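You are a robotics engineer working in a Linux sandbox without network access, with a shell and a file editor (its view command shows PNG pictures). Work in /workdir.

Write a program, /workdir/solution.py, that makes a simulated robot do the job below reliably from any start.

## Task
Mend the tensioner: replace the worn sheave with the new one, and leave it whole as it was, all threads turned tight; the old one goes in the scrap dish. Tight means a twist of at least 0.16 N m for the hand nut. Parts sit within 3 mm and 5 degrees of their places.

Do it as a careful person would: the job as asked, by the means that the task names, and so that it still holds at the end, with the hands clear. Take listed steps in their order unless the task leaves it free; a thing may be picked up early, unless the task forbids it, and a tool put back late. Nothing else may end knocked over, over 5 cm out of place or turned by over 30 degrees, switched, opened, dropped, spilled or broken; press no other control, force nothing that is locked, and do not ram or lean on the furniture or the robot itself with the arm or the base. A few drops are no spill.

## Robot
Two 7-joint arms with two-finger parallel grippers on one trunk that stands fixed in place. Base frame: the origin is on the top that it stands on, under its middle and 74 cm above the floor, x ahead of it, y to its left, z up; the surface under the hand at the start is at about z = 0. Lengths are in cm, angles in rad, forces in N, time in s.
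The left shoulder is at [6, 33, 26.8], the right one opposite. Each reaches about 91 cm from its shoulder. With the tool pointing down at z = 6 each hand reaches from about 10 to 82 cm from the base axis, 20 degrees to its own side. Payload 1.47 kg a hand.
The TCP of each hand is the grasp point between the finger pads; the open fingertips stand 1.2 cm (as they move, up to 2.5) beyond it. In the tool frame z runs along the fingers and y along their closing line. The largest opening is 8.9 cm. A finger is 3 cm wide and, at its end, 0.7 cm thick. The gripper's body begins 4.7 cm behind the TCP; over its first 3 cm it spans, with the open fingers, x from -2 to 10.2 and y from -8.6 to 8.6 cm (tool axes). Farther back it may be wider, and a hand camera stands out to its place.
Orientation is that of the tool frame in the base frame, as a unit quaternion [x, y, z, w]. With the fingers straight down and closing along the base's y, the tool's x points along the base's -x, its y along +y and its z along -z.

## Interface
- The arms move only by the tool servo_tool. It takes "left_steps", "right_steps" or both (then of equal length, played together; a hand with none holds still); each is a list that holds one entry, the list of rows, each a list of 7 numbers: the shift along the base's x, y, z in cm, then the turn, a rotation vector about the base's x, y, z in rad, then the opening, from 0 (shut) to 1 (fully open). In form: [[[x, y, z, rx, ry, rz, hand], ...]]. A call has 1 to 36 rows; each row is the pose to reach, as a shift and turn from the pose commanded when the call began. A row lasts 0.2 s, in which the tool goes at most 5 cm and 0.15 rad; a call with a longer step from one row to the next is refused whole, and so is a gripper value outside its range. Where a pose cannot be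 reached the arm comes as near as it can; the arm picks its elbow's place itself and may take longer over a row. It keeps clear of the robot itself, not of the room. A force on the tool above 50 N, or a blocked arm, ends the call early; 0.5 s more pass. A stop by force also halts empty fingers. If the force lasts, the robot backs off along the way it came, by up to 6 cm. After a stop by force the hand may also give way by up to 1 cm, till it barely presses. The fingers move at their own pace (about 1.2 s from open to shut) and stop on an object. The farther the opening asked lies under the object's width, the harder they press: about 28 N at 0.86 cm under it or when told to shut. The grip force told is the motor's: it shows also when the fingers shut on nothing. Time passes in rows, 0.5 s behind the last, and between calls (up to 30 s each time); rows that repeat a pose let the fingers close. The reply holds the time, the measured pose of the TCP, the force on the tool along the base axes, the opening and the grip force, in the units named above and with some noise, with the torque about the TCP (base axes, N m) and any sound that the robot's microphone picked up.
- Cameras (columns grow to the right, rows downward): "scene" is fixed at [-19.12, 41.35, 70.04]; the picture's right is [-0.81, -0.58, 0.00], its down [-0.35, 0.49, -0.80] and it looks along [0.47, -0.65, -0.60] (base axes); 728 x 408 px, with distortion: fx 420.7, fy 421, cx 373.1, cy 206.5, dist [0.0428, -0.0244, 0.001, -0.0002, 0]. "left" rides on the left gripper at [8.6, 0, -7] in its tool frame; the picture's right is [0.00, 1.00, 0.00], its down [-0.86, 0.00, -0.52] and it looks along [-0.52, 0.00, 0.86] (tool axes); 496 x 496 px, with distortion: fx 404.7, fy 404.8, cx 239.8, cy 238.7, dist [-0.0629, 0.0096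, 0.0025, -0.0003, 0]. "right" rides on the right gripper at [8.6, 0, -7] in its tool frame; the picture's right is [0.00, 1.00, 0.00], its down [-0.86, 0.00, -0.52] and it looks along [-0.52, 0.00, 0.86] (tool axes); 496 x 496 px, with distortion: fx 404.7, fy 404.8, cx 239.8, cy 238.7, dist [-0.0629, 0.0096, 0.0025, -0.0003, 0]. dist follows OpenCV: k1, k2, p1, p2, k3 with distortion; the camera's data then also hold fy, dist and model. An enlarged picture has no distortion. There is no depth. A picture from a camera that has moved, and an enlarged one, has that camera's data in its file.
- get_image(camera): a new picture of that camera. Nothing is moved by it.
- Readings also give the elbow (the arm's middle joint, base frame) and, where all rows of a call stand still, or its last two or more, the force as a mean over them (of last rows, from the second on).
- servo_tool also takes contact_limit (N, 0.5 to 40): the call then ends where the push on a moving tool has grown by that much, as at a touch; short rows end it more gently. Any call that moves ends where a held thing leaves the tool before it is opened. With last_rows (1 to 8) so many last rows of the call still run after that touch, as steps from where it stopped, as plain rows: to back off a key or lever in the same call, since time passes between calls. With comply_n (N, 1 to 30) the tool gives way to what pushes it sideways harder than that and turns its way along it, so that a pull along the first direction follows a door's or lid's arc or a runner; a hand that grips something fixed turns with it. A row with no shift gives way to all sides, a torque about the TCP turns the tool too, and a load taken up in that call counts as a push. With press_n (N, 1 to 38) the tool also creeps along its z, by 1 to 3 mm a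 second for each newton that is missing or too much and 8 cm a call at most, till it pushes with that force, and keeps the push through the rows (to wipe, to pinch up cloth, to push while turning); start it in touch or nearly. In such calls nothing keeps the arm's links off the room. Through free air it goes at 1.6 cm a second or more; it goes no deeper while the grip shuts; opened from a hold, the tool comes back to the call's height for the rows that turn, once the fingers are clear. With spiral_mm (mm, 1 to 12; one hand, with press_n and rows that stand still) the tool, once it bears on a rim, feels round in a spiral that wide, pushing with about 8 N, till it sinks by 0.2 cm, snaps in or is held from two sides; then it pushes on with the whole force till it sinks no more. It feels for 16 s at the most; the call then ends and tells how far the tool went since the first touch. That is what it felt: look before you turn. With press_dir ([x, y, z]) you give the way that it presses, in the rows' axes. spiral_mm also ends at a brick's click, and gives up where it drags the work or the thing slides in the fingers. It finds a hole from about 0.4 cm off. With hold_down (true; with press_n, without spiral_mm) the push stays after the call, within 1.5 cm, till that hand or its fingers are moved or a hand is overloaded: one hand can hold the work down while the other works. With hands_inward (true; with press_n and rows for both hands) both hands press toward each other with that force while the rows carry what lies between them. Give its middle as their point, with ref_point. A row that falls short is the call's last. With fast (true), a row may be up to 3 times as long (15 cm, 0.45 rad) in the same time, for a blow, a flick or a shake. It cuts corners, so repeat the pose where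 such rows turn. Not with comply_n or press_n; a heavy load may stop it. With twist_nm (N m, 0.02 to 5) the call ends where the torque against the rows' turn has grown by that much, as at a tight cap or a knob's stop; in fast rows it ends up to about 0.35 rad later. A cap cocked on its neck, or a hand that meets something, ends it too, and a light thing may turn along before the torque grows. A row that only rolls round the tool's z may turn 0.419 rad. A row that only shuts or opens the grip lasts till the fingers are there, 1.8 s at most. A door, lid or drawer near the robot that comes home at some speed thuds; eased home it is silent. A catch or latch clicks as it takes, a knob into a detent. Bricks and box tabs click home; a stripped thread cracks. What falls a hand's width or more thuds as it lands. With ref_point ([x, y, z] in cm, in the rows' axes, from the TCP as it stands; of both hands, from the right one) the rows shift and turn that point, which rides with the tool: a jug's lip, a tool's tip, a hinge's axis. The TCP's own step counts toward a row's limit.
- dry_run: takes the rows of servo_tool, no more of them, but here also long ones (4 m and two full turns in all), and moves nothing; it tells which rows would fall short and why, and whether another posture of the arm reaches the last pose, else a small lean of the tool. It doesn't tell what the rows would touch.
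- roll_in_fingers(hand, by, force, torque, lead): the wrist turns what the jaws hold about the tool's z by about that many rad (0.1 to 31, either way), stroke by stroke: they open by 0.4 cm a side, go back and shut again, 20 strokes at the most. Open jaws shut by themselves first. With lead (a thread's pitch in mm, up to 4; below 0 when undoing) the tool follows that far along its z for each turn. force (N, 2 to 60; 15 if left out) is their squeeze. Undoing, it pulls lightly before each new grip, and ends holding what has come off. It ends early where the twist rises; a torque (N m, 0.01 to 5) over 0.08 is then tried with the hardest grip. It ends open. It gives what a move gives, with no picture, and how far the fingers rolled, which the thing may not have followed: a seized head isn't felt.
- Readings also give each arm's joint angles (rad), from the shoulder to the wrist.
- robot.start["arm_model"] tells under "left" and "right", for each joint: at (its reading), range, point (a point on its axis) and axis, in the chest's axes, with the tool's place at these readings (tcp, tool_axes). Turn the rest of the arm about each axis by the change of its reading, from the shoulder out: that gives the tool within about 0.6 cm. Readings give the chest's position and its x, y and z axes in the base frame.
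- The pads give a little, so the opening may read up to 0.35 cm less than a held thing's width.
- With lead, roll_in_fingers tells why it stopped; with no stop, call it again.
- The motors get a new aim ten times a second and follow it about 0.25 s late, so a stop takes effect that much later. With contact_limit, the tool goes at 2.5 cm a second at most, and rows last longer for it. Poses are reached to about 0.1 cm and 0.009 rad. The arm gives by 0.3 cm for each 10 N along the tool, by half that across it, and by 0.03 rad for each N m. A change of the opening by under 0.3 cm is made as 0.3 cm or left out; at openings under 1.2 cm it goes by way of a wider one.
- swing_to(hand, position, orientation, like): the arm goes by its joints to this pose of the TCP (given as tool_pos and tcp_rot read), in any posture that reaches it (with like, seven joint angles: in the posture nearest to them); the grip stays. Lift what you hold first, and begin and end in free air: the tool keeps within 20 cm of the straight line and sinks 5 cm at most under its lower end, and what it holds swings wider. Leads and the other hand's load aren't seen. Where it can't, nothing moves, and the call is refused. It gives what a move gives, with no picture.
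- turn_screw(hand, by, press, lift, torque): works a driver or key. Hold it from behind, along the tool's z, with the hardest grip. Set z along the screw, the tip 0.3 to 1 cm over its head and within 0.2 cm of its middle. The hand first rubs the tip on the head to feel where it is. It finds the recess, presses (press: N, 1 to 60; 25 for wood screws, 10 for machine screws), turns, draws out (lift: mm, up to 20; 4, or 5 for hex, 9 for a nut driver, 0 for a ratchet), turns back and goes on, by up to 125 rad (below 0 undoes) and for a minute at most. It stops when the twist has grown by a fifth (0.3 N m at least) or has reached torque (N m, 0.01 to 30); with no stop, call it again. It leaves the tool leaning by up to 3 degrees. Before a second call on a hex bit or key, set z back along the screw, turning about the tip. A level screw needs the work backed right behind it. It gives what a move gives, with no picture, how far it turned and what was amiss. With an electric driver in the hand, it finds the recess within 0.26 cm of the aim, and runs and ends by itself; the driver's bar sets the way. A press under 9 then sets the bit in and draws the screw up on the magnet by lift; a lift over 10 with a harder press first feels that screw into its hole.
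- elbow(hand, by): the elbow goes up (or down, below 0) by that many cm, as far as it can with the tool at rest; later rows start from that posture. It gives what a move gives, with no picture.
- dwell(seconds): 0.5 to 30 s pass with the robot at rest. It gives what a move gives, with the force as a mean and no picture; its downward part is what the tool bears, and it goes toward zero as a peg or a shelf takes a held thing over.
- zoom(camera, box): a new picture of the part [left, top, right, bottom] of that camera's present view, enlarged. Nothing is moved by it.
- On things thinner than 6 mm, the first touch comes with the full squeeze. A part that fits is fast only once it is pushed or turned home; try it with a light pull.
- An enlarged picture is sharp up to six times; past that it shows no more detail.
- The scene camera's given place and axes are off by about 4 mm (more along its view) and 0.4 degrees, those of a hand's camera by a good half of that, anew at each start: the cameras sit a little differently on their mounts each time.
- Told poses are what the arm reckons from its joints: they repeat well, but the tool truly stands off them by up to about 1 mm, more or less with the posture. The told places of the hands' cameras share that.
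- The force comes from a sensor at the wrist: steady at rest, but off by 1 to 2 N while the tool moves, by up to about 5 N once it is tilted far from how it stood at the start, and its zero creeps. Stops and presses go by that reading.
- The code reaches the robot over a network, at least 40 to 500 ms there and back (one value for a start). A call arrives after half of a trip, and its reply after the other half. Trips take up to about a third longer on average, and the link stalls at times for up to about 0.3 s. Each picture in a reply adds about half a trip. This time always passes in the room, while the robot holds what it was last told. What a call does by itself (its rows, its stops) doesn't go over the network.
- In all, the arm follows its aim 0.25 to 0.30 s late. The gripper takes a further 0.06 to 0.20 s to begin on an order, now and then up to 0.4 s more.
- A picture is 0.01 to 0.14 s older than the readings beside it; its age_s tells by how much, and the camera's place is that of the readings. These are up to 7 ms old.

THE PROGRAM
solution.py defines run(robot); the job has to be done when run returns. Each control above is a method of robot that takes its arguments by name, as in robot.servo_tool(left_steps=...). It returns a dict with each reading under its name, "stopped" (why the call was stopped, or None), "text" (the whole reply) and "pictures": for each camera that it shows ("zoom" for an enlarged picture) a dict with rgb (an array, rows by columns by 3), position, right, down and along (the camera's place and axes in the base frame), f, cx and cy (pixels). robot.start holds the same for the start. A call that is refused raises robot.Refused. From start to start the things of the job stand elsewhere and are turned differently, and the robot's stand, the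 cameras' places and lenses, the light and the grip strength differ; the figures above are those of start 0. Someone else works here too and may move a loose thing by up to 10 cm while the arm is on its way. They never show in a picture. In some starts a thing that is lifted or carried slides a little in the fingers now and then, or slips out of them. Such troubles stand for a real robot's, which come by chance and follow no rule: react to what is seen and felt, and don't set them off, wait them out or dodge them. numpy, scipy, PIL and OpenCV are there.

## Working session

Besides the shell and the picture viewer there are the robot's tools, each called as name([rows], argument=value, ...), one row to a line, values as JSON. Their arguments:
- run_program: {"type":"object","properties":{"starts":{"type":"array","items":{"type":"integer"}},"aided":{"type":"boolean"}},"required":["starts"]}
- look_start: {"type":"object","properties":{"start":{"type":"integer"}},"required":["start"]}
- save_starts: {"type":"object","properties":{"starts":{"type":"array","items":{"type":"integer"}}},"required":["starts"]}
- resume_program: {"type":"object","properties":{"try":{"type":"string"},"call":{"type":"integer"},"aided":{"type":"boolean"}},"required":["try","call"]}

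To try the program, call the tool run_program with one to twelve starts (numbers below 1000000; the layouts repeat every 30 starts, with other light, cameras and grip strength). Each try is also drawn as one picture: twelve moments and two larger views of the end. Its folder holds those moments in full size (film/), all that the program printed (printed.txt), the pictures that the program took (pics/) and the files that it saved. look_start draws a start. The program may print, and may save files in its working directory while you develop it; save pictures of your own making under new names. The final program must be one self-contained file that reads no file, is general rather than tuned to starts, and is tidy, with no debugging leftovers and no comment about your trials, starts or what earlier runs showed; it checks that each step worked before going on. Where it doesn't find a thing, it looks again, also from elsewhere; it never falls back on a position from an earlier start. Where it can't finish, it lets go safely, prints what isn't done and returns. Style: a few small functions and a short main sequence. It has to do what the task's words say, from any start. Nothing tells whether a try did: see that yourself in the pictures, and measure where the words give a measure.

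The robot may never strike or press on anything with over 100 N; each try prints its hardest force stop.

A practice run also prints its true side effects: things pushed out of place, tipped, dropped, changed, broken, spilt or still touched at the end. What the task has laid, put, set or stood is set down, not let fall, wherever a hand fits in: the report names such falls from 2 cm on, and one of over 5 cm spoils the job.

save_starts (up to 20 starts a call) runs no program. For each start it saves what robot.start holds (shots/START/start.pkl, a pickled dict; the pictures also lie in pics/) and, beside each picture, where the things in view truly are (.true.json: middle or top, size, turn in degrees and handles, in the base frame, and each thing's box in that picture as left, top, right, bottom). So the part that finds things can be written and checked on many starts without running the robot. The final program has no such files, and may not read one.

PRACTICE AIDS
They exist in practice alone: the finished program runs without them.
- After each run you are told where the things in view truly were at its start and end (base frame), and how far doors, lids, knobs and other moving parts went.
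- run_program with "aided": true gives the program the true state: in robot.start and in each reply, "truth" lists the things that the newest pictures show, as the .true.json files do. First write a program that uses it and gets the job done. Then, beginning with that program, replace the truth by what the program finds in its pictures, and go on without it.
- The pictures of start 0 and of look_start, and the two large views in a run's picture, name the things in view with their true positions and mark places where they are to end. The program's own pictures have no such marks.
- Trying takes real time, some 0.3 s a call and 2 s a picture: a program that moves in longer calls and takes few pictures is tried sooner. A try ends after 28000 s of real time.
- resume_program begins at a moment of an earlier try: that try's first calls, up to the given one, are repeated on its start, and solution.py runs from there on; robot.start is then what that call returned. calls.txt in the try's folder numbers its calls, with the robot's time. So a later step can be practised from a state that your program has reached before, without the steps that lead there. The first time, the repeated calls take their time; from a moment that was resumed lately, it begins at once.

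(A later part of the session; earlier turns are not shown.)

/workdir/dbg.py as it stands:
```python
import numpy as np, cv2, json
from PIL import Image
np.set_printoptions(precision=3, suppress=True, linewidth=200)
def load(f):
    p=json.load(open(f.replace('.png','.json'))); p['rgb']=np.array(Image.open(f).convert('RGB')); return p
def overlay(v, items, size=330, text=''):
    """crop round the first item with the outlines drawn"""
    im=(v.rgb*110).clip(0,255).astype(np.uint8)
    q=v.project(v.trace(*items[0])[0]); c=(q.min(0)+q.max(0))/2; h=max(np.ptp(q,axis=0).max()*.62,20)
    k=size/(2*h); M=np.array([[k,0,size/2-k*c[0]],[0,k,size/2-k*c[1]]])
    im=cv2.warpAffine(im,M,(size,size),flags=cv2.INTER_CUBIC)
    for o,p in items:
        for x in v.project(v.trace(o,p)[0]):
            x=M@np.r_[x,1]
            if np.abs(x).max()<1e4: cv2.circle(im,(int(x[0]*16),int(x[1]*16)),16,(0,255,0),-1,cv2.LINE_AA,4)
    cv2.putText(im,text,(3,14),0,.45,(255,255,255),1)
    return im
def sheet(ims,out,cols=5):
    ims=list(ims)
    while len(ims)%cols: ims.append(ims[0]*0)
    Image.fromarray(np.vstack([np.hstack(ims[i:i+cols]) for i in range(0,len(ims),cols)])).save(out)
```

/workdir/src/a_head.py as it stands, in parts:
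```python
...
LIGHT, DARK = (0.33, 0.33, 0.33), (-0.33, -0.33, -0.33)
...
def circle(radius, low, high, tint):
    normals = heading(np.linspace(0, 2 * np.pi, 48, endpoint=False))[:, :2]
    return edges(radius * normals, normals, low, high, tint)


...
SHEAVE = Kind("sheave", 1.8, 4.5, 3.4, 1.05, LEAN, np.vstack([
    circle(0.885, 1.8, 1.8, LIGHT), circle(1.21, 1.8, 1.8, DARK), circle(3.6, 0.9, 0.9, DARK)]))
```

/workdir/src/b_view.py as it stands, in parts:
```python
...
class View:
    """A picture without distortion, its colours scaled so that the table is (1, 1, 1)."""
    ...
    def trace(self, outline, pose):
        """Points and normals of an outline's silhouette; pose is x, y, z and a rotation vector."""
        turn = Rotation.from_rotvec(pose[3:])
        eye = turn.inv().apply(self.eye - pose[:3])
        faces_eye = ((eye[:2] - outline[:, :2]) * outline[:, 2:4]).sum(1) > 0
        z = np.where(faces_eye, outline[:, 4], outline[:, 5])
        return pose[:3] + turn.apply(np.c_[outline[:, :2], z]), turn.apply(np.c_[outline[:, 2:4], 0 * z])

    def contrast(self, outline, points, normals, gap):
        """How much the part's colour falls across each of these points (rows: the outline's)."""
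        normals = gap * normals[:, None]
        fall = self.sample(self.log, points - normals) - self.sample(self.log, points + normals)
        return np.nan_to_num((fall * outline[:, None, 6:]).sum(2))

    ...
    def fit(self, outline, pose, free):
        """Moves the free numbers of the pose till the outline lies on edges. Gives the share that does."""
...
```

View /workdir/tmp/m.png

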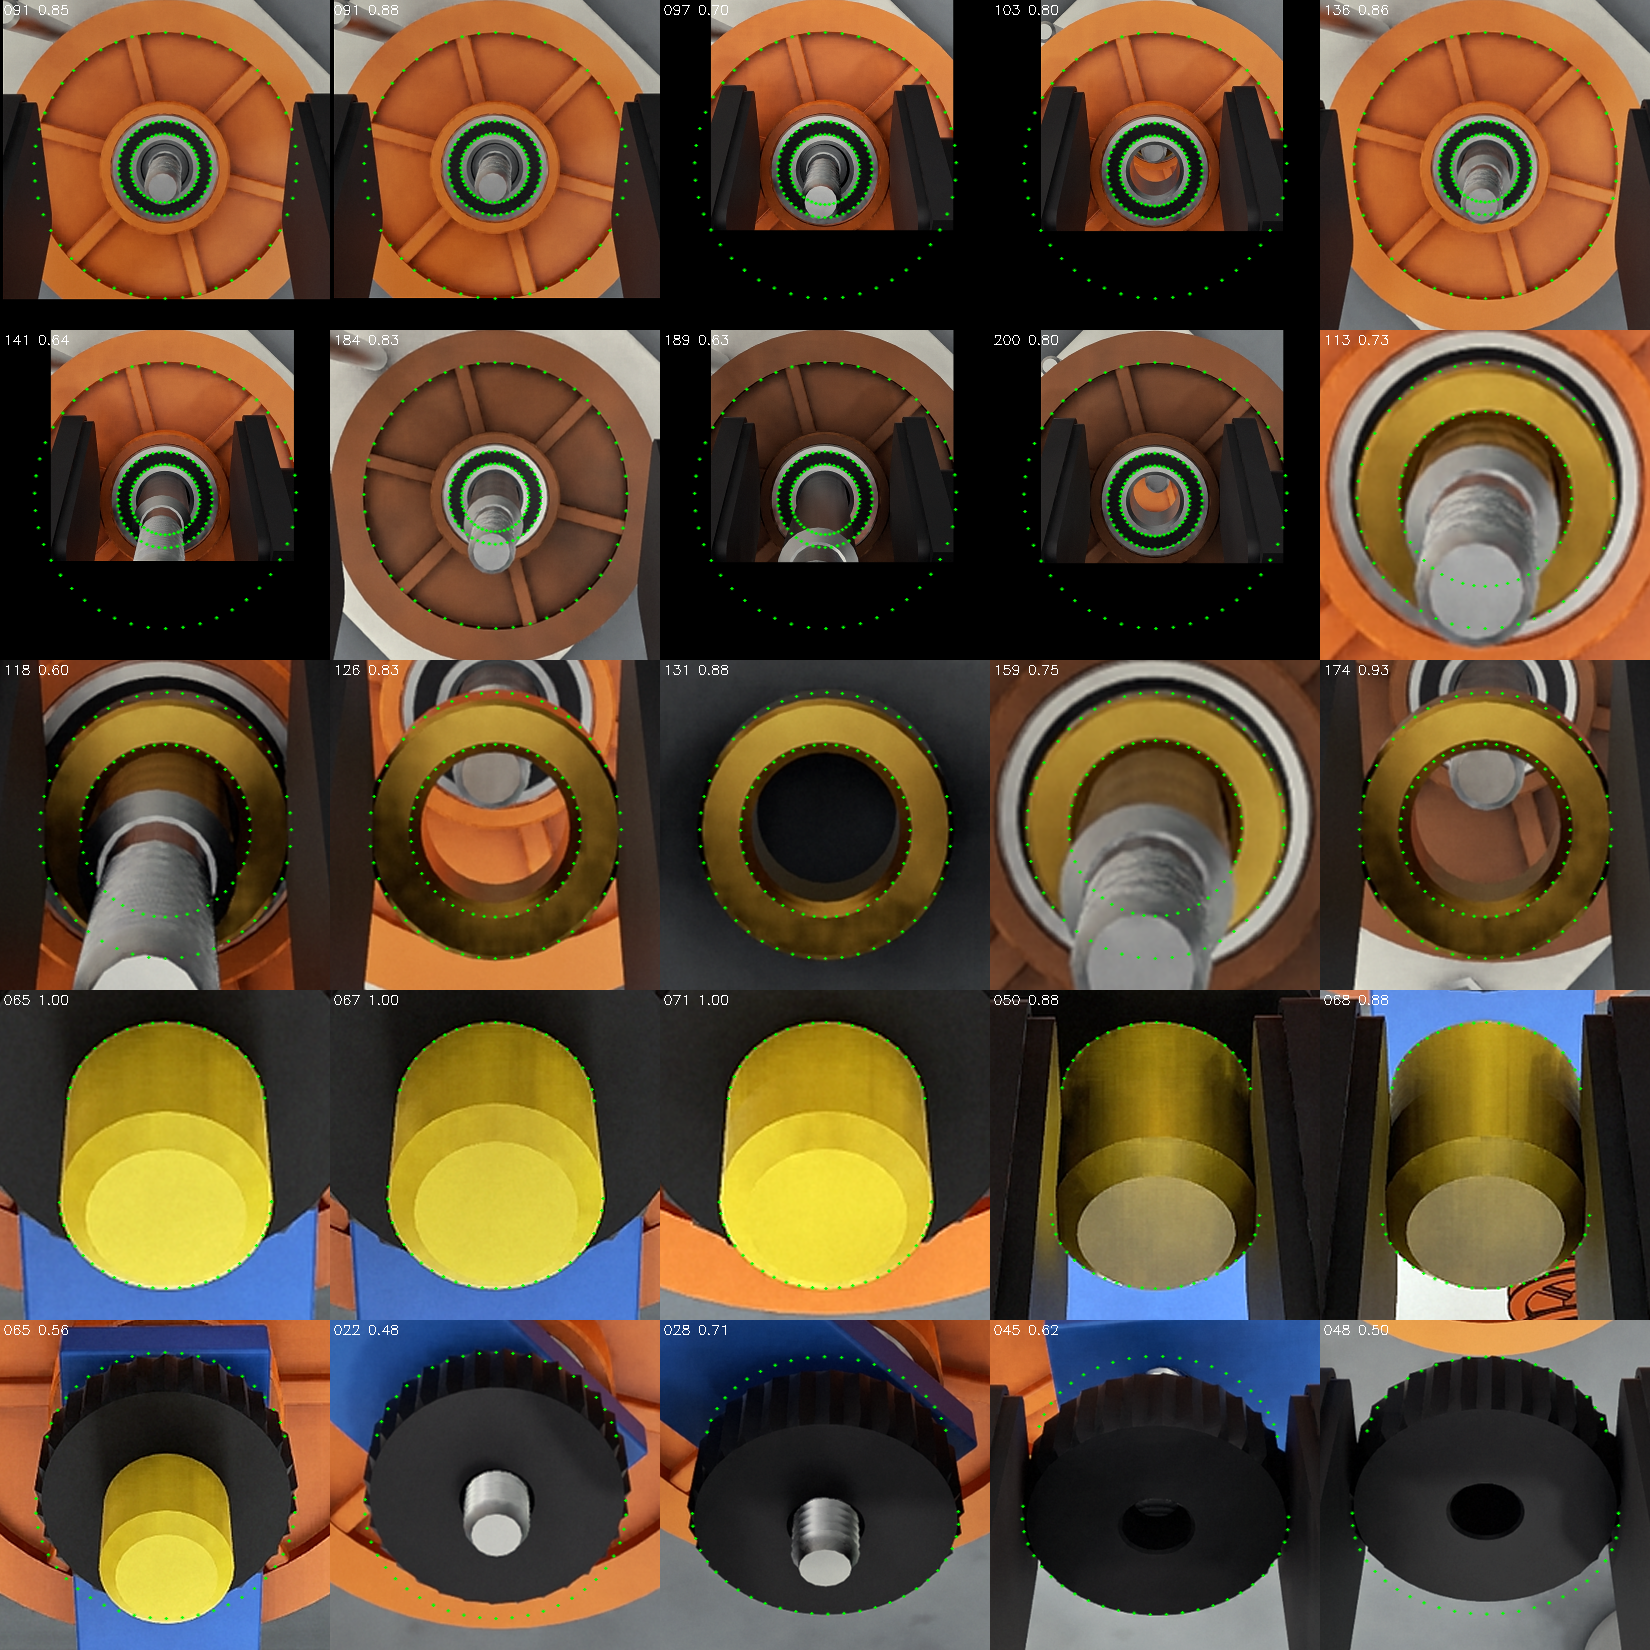

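```bash
cd /workdir && cat > t6.py <<'EOF'
exec(open('src/a_head.py').read()+open('src/b_view.py').read())
from dbg import *
def resid(v,o,p):
    pts,n=v.trace(o,p); st=np.linspace(-.25,.25,101)
    f=v.contrast(o,pts[:,None]+st[:,None]*n[:,None],n,.03)
    return st[f.argmax(1)],f.max(1)
ref=np.array((112,114,122))
for f,p in (('runs/007_start17/pics/022_zoom.png',[28.1,-14.8,13]),('runs/007_start17/pics/028_zoom.png',[28.1,-14.8,13]),('runs/009_start17/pics/048_zoom.png',[27.95,-14.8,19.12]),('runs/009_start17/pics/045_zoom.png',[28,-14.9,14.25])):
    v=View(load(f),ref,np.zeros(3))
    for lo,hi,r in ((.15,1.25,1.66),(.2,1.2,1.66),(.25,1.15,1.66),(.2,1.2,1.62)):
        o=circle(r,lo,hi,DARK); p2,q=v.fit(o,np.r_[p,0,0,0],(0,1)); d,s=resid(v,o,p2)
        print(f[-12:],lo,hi,r,p2[:2],round(q,2),np.median(d.reshape(8,6),1).round(2), np.median(s.reshape(8,6),1).round(2))
r='runs/010_start17/pics/%03d_zoom.png'
for n,p in ((113,[28.15,-14.83,9.4]),(159,[28.17,-14.8,6.7]),(131,[30.092,-2.866,-0.086]),(126,[28.057,-14.819,16.805]),(174,[28.11,-14.823,17.036])):
    v=View(load(r%n),ref,np.zeros(3))
    o=np.vstack([circle(1.08,.9,.9,(-.2,1.0,-.5)),circle(.74,.9,.9,DARK)]); p2,q=v.fit(o,np.r_[p,0,0,0],(0,1)); d,s=resid(v,o,p2)
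    print(n,p2[:3],round(q,2),np.median(d.reshape(16,6),1).round(2), np.median(s.reshape(16,6),1).round(2))
for n,p in ((91,[28.2,-14.84,10.3]),(136,[28.17,-14.85,7.6]),(184,[28.17,-14.83,4.9]),(155,None),(108,None)):
    if p is None: continue
    v=View(load(r%n),ref,np.zeros(3)); o=SHEAVE.outline
    p2,q=v.fit(o,np.r_[p,0,0,0],(0,1)); d,s=resid(v,o,p2)
    print(n,p2[:3],round(q,2),np.median(d.reshape(12,12),1).round(3), np.median(s.reshape(12,12),1).round(2))
EOF
python3 t6.py
```

```text
022_zoom.png 0.15 1.25 1.66 [ 28.179 -14.834] 0.69 [-0.01  0.03 -0.01 -0.02  0.02 -0.01 -0.08 -0.06] [0.68 0.79 0.76 0.77 0.77 0.89 0.59 0.35]
022_zoom.png 0.2 1.2 1.66 [ 28.16  -14.809] 0.75 [ 0.02  0.04 -0.01 -0.01  0.03  0.03 -0.04 -0.04] [0.69 0.79 0.76 0.76 0.78 0.87 0.61 0.38]
022_zoom.png 0.25 1.15 1.66 [ 28.139 -14.785] 0.69 [ 0.06  0.04 -0.   -0.01  0.04  0.04  0.01  0.  ] [0.61 0.79 0.76 0.75 0.73 0.8  0.59 0.39]
022_zoom.png 0.2 1.2 1.62 [ 28.146 -14.779] 0.65 [0.07 0.06 0.   0.01 0.05 0.09 0.03 0.02] [0.62 0.77 0.76 0.76 0.67 0.84 0.61 0.39]
028_zoom.png 0.15 1.25 1.66 [ 28.001 -14.606] 0.77 [ 0.04  0.01 -0.01 -0.01  0.02  0.08  0.12 -0.02] [0.56 1.12 0.85 0.83 0.93 0.62 0.48 0.26]
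028_zoom.png 0.2 1.2 1.66 [ 27.971 -14.569] 0.58 [0.1  0.01 0.01 0.01 0.04 0.12 0.09 0.07] [0.51 1.13 0.86 0.83 0.92 0.51 0.39 0.26]
028_zoom.png 0.25 1.15 1.66 [ 27.922 -14.519] 0.52 [0.13 0.03 0.   0.01 0.03 0.15 0.18 0.17] [0.6  1.12 0.84 0.83 0.93 0.61 0.28 0.27]
028_zoom.png 0.2 1.2 1.62 [ 27.911 -14.713] 0.48 [ 0.22  0.21  0.16  0.05 -0.02  0.03  0.06  0.06] [0.55 1.16 0.86 0.86 0.95 0.49 0.54 0.23]
048_zoom.png 0.15 1.25 1.66 [ 27.997 -14.756] 0.79 [ 0.04  0.02 -0.01 -0.01  0.01  0.04 -0.02 -0.02] [1.31 0.88 0.93 0.72 0.69 1.58 1.18 1.25]
048_zoom.png 0.2 1.2 1.66 [ 27.97  -14.747] 0.67 [0.07 0.05 0.03 0.02 0.02 0.05 0.04 0.05] [1.42 0.87 0.92 0.7  0.74 1.62 1.19 1.22]
048_zoom.png 0.25 1.15 1.66 [ 28.051 -14.776] 0.38 [0.03 0.07 0.14 0.16 0.12 0.06 0.01 0.  ] [1.4  0.59 0.94 0.71 0.71 1.6  1.18 1.17]
048_zoom.png 0.2 1.2 1.62 [ 28.037 -14.8  ] 0.38 [0.06 0.1  0.14 0.15 0.11 0.07 0.   0.01] [1.32 0.67 0.93 0.7  0.75 1.57 1.19 1.26]
045_zoom.png 0.15 1.25 1.66 [ 27.876 -15.126] 0.81 [ 0.04 -0.03 -0.04  0.03 -0.   -0.01 -0.01  0.  ] [1.15 0.71 0.46 1.13 1.15 1.27 1.29 1.04]
045_zoom.png 0.2 1.2 1.66 [ 27.874 -15.154] 0.75 [0.05 0.03 0.03 0.05 0.02 0.02 0.02 0.03] [1.1  0.67 0.46 1.13 1.12 1.28 1.28 1.16]
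045_zoom.png 0.25 1.15 1.66 [ 27.942 -15.155] 0.6 [0.01 0.04 0.07 0.12 0.12 0.1  0.05 0.01] [1.11 0.65 0.57 1.08 1.05 1.29 1.26 1.09]
045_zoom.png 0.2 1.2 1.62 [ 27.801 -15.147] 0.54 [0.17 0.08 0.03 0.02 0.   0.03 0.09 0.13] [0.96 0.7  0.55 1.1  1.11 1.29 1.27 1.03]
113 [ 28.161 -14.841   9.4  ] 0.68 [ 0.04  0.01  0.01  0.08  0.    0.04  0.08  0.06 -0.01 -0.16 -0.24 -0.16 -0.09 -0.01 -0.01 -0.02] [0.56 0.29 0.12 0.15 0.24 0.48 0.35 0.45 0.83 0.1  0.05 0.18 0.36 0.99 1.01 1.05]
159 [ 28.183 -14.801   6.7  ] 0.69 [ 0.04  0.02  0.07  0.16  0.1   0.03  0.05  0.06 -0.01 -0.09 -0.05  0.1  -0.04 -0.01 -0.01 -0.01] [0.56 0.35 0.02 0.09 0.27 0.41 0.34 0.42 0.82 0.19 0.09 0.21 0.4  0.94 0.95 0.93]
131 [30.102 -2.875 -0.086] 0.91 [ 0.02  0.01  0.03  0.03  0.03  0.    0.03  0.04  0.    0.01 -0.05 -0.12  0.01  0.01  0.    0.01] [0.7  0.61 0.39 0.43 0.55 0.75 0.45 0.49 0.93 0.89 0.61 0.76 0.97 0.88 0.98 1.04]
126 [ 28.072 -14.832  16.805] 0.73 [-0.01 -0.02 -0.18 -0.15 -0.01 -0.01  0.06  0.04  0.01  0.02 -0.01 -0.05  0.02  0.01 -0.01 -0.01] [0.5  0.29 0.1  0.05 0.49 0.53 0.32 0.33 0.68 0.23 0.07 0.09 0.8  0.75 1.   0.93]
174 [ 28.133 -14.848  17.036] 0.8 [-0.01 -0.01  0.06  0.05  0.   -0.01  0.03  0.04  0.01  0.02  0.03  0.04  0.02  0.01  0.    0.  ] [0.45 0.38 0.2  0.18 0.44 0.53 0.36 0.37 0.71 0.51 0.08 0.09 0.85 0.77 1.04 1.01]
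91 [ 28.196 -14.84   10.3  ] 0.85 [ 0.005  0.015  0.01   0.    -0.005 -0.005  0.     0.003  0.015  0.033  0.018  0.01 ] [1.04 0.93 1.11 1.11 1.03 0.91 1.09 1.18 0.04 0.81 0.26 0.54]
136 [ 28.174 -14.846   7.6  ] 0.86 [0.01  0.057 0.01  0.003 0.    0.13  0.    0.    0.028 0.03  0.02  0.015] [1.02 0.19 1.07 1.12 1.01 0.33 1.14 1.15 0.63 0.82 0.48 0.47]
184 [ 28.172 -14.834   4.9  ] 0.83 [ 0.01  -0.052  0.008  0.005 -0.005 -0.02   0.    -0.003  0.02   0.03   0.025  0.015] [0.98 0.15 1.04 1.07 1.05 0.25 1.06 1.11 0.74 0.93 0.7  0.51]
```

```bash
cd /workdir && cut -c1-420 runs/007_start17/printed.txt | tail -22; echo; cut -c1-420 runs/008_start17/printed.txt | tail -22; echo;  cut -c1-330 runs/009_start17/printed.txt | head -30
```

```text
   >> left joints allow a turn about the tool's z of: [3.491, -2.618]
[0.962, 0.183, 0.195, 1.756, -0.035, 1.208, 0.38] [11.1, 23.9, 54.69]
at cap t 11.9 pos [ 28.   -14.97  17.42] err [ 0.     0.03  -0.018] rv [-0.    -0.    -0.001] F [ 0.  -0.1  0.1] T [0.01, 0.0, 0.0] w 3.04 g 0.1 stop 
grip cap t 13.3 pos [ 28.01 -14.96  17.43] err [ 0.01   0.04  -0.008] rv [-0.    -0.    -0.001] F [0.4 0.4 0.3] T [0.01, 0.01, 0.01] w 1.6 g 23.3 stop 
set cap t 21.8 pos [25.04  0.01  2.95] err [0.04 0.01 0.  ] rv [-0.002  0.001 -0.001] F [-0.2 -0.2  0.5] T [0.01, -0.02, 0.01] w 1.6 g 23.9 stop stopped in row 10 (left hand): the force on the tool changed
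   >> left joints allow a turn about the tool's z of: [3.491, -2.793] | stopped in row 10 (left hand): the force on the tool changed by as much as was asked; the commanded pose now lies on the row's line, as far along as the tool got
[0.93, 0.122, 0.113, 2.576, -0.03, 0.443, 0.283] [10.79, 25.62, 55.18]
at nut t 29.7 pos [ 27.98 -14.94  15.75] err [-0.02   0.06   0.017] rv [ 0.003 -0.003  0.001] F [-0.1  0.   0.3] T [-0.01, -0.02, 0.0] w 4.6 g 0.1 stop 
   >> left joints allow a turn about the tool's z of: [4.014, -2.793]
[0.942, 0.269, 0.216, 1.918, -0.073, 0.963, 0.408] [12.59, 22.12, 53.7]
roll t 75.9 pos [ 28.02 -14.95  15.87] err [0.02  0.05  0.137] rv [ 0.001  0.002 -0.011] F [ 0.1 -0.2  0. ] T [0.03, 0.02, 0.0] w 5.08 g 0.1 stop 
   >> fingers rolled: -6.283 | strokes: 5
[0.831, 0.276, 0.335, 1.915, -0.11, 0.969, 0.421] [13.31, 22.4, 53.61]
[{'name': 'line sheave', 'centre': [28.0, -15.0, 3.1], 'size': [9.0, 9.0, 1.8], 'yaw': -90.0, 'tilt': 0, 'foot_top_z': [2.2, 4.0]}, {'name': 'new sheave', 'centre': [35.3, 22.3, 0.9], 'size': [9.0, 9.0, 1.8], 'yaw': -141.0, 'tilt': 0, 'foot_top_z': [0.0, 1.8]}, {'name': 'line sheave', 'centre': [28.0, -15.0, 8.5], 'size': [9.0, 9.0, 1.8], 'yaw': -90.0, 'tilt': 0, 'foot_top_z': [7.6, 9.4]}, {'name': 'line sheave', 'ce
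roll t 113.6 pos [ 28.03 -14.97  15.98] err [0.03  0.03  0.247] rv [-0.002 -0.004 -0.016] F [-0.1 -0.3  0.3] T [0.04, -0.01, 0.01] w 5.08 g 0.0 stop 
   >> fingers rolled: -6.283 | strokes: 4
[0.773, 0.279, 0.4, 1.916, -0.134, 0.969, 0.435] [13.7, 22.7, 53.62]
[{'name': 'line sheave', 'centre': [28.0, -15.0, 3.1], 'size': [9.0, 9.0, 1.8], 'yaw': -90.0, 'tilt': 0, 'foot_top_z': [2.2, 4.0]}, {'name': 'new sheave', 'centre': [35.3, 22.3, 0.9], 'size': [9.0, 9.0, 1.8], 'yaw': -141.0, 'tilt': 0, 'foot_top_z': [0.0, 1.8]}, {'name': 'line sheave', 'centre': [28.0, -15.0, 8.5], 'size': [9.0, 9.0, 1.8], 'yaw': -90.0, 'tilt': 0, 'foot_top_z': [7.6, 9.4]}, {'name': 'line sheave', 'ce
roll t 151.7 pos [ 27.97 -14.94  16.16] err [-0.03   0.06   0.427] rv [ 0.002 -0.016 -0.011] F [ 0.  -0.2  0.2] T [0.02, 0.0, 0.01] w 5.08 g 0.1 stop 
   >> fingers rolled: -6.283 | strokes: 4
[0.749, 0.276, 0.433, 1.92, -0.159, 0.97, 0.459] [13.69, 22.8, 53.7]
[{'name': 'line sheave', 'centre': [28.0, -15.0, 3.1], 'size': [9.0, 9.0, 1.8], 'yaw': -90.0, 'tilt': 0, 'foot_top_z': [2.2, 4.0]}, {'name': 'new sheave', 'centre': [35.3, 22.3, 0.9], 'size': [9.0, 9.0, 1.8], 'yaw': -141.0, 'tilt': 0, 'foot_top_z': [0.0, 1.8]}, {'name': 'line sheave', 'centre': [28.0, -15.0, 8.5], 'size': [9.0, 9.0, 1.8], 'yaw': -90.0, 'tilt': 0, 'foot_top_z': [7.6, 9.4]}, {'name': 'line sheave', 'ce

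roll t 218.2 pos [ 27.98 -14.95  16.47] err [-0.02  0.05  0.33] rv [-0.001 -0.013 -0.009] F [-0.1 -0.3  0.2] T [0.04, 0.0, 0.01] w 5.08 g 0.0 stop 
   >> fingers rolled: -12.566 | strokes: 6
[0.721, 0.276, 0.461, 1.915, -0.161, 0.979, 0.463] [13.81, 23.01, 53.68]
[('hand nut', [28.0, -15.0, 14.3], -90.0, 0)]
roll t 255.7 pos [ 28.04 -14.89  17.16] err [0.04 0.11 0.69] rv [ 0.006 -0.005  2.276] F [-0.2 -0.5 -0.1] T [0.07, -0.03, 0.01] w 3.41 g 27.7 stop it has come off its thread and is still held
   >> fingers rolled: -8.552 | strokes: 4 | stopped: it has come off its thread and is still held
[0.955, 0.253, 0.201, 1.894, -0.058, 1.007, 2.67] [12.3, 22.3, 53.91]
[('hand nut', [28.0, -15.0, 15.0], 41.0, 0)]

up t 258.0 pos [ 28.03 -14.88  20.98] err [-0.03  0.   -0.02] rv [0.    0.003 0.   ] F [-0.3 -0.3 -0.2] T [0.05, -0.04, 0.01] w 3.41 g 27.0 stop 
[('hand nut', [27.9, -15.1, 19.9], -90.0, 1)]
set nut t 268.1 pos [19.99  5.98  2.87] err [-0.01 -0.02  0.  ] rv [0.001 0.002 0.001] F [-0.4  0.   0.5] T [0.04, -0.02, 0.01] w 3.41 g 27.6 stop stopped in row 10 (left hand): the force on the tool changed
at link t 275.4 pos [ 30.82 -15.05  14.55] err [ 0.02  -0.05   0.023] rv [ 0.004 -0.002 -0.002] F [ 0.  -0.3  0.3] T [0.04, 0.01, 0.01] w 4.39 g 0.0 stop 
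grip link t 276.8 pos [ 30.82 -15.05  14.56] err [ 0.02  -0.05   0.033] rv [ 0.004 -0.002 -0.002] F [ 0.  -0.3  0.4] T [0.06, 0.01, 0.01] w 2.79 g 25.9 stop 
lift link t 278.1 pos [ 30.77 -15.    15.16] err [-0.03   0.     0.033] rv [ 0.004 -0.002 -0.002] F [-0.1 -0.4 -0.3] T [0.06, -0.02, 0.01] w 2.79 g 25.0 stop 
lift link t 279.2 pos [ 30.77 -15.    15.74] err [-0.03   0.     0.013] rv [ 0.004 -0.002 -0.002] F [-0.1 -0.4 -0.3] T [0.05, -0.01, 0.0] w 2.79 g 25.1 stop 
lift link t 280.6 pos [ 30.79 -15.02  16.37] err [-0.01  -0.02   0.043] rv [ 0.004 -0.002 -0.002] F [-0.1 -0.4 -0.4] T [0.05, -0.01, 0.0] w 2.79 g 25.2 stop 
lift link t 282.0 pos [ 30.78 -14.97  16.97] err [-0.02   0.03   0.043] rv [ 0.004 -0.002 -0.002] F [-0.2 -0.3 -0.6] T [0.03, -0.03, 0.01] w 2.79 g 25.5 stop 
lift link t 283.4 pos [ 30.82 -15.01  17.58] err [ 0.02  -0.01   0.053] rv [ 0.002 -0.002 -0.002] F [-0.3 -0.3 -0.3] T [0.05, -0.04, 0.0] w 2.79 g 25.7 stop 
lift link t 284.7 pos [ 30.8  -14.99  18.19] err [0.    0.01  0.063] rv [ 0.004 -0.002 -0.002] F [-0.1 -0.4 -0.6] T [0.05, -0.01, 0.0] w 2.79 g 25.2 stop 
[('guard link', [30.8, -15.1, 17.8], -90.0, 3)]
set link t 291.8 pos [33.01  6.02  2.8 ] err [0.01 0.02 0.  ] rv [ 0.004 -0.002 -0.002] F [-0.4  0.   0.7] T [0.1, -0.06, 0.03] w 2.79 g 25.9 stop stopped in row 12 (left hand): the force on the tool changed
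[('line sheave', [28.0, -15.0, 3.1], -90.0, 0), ('new sheave', [35.3, 22.3, 0.9], -141.0, 0), ('line sheave', [28.0, -15.0, 8.5], -90.0, 0), ('line sheave', [28.0, -15.0, 11.2], -90.0, 0), ('worn sheave', [28.0, -15.0, 5.8], -90.0, 0)]
[]
```

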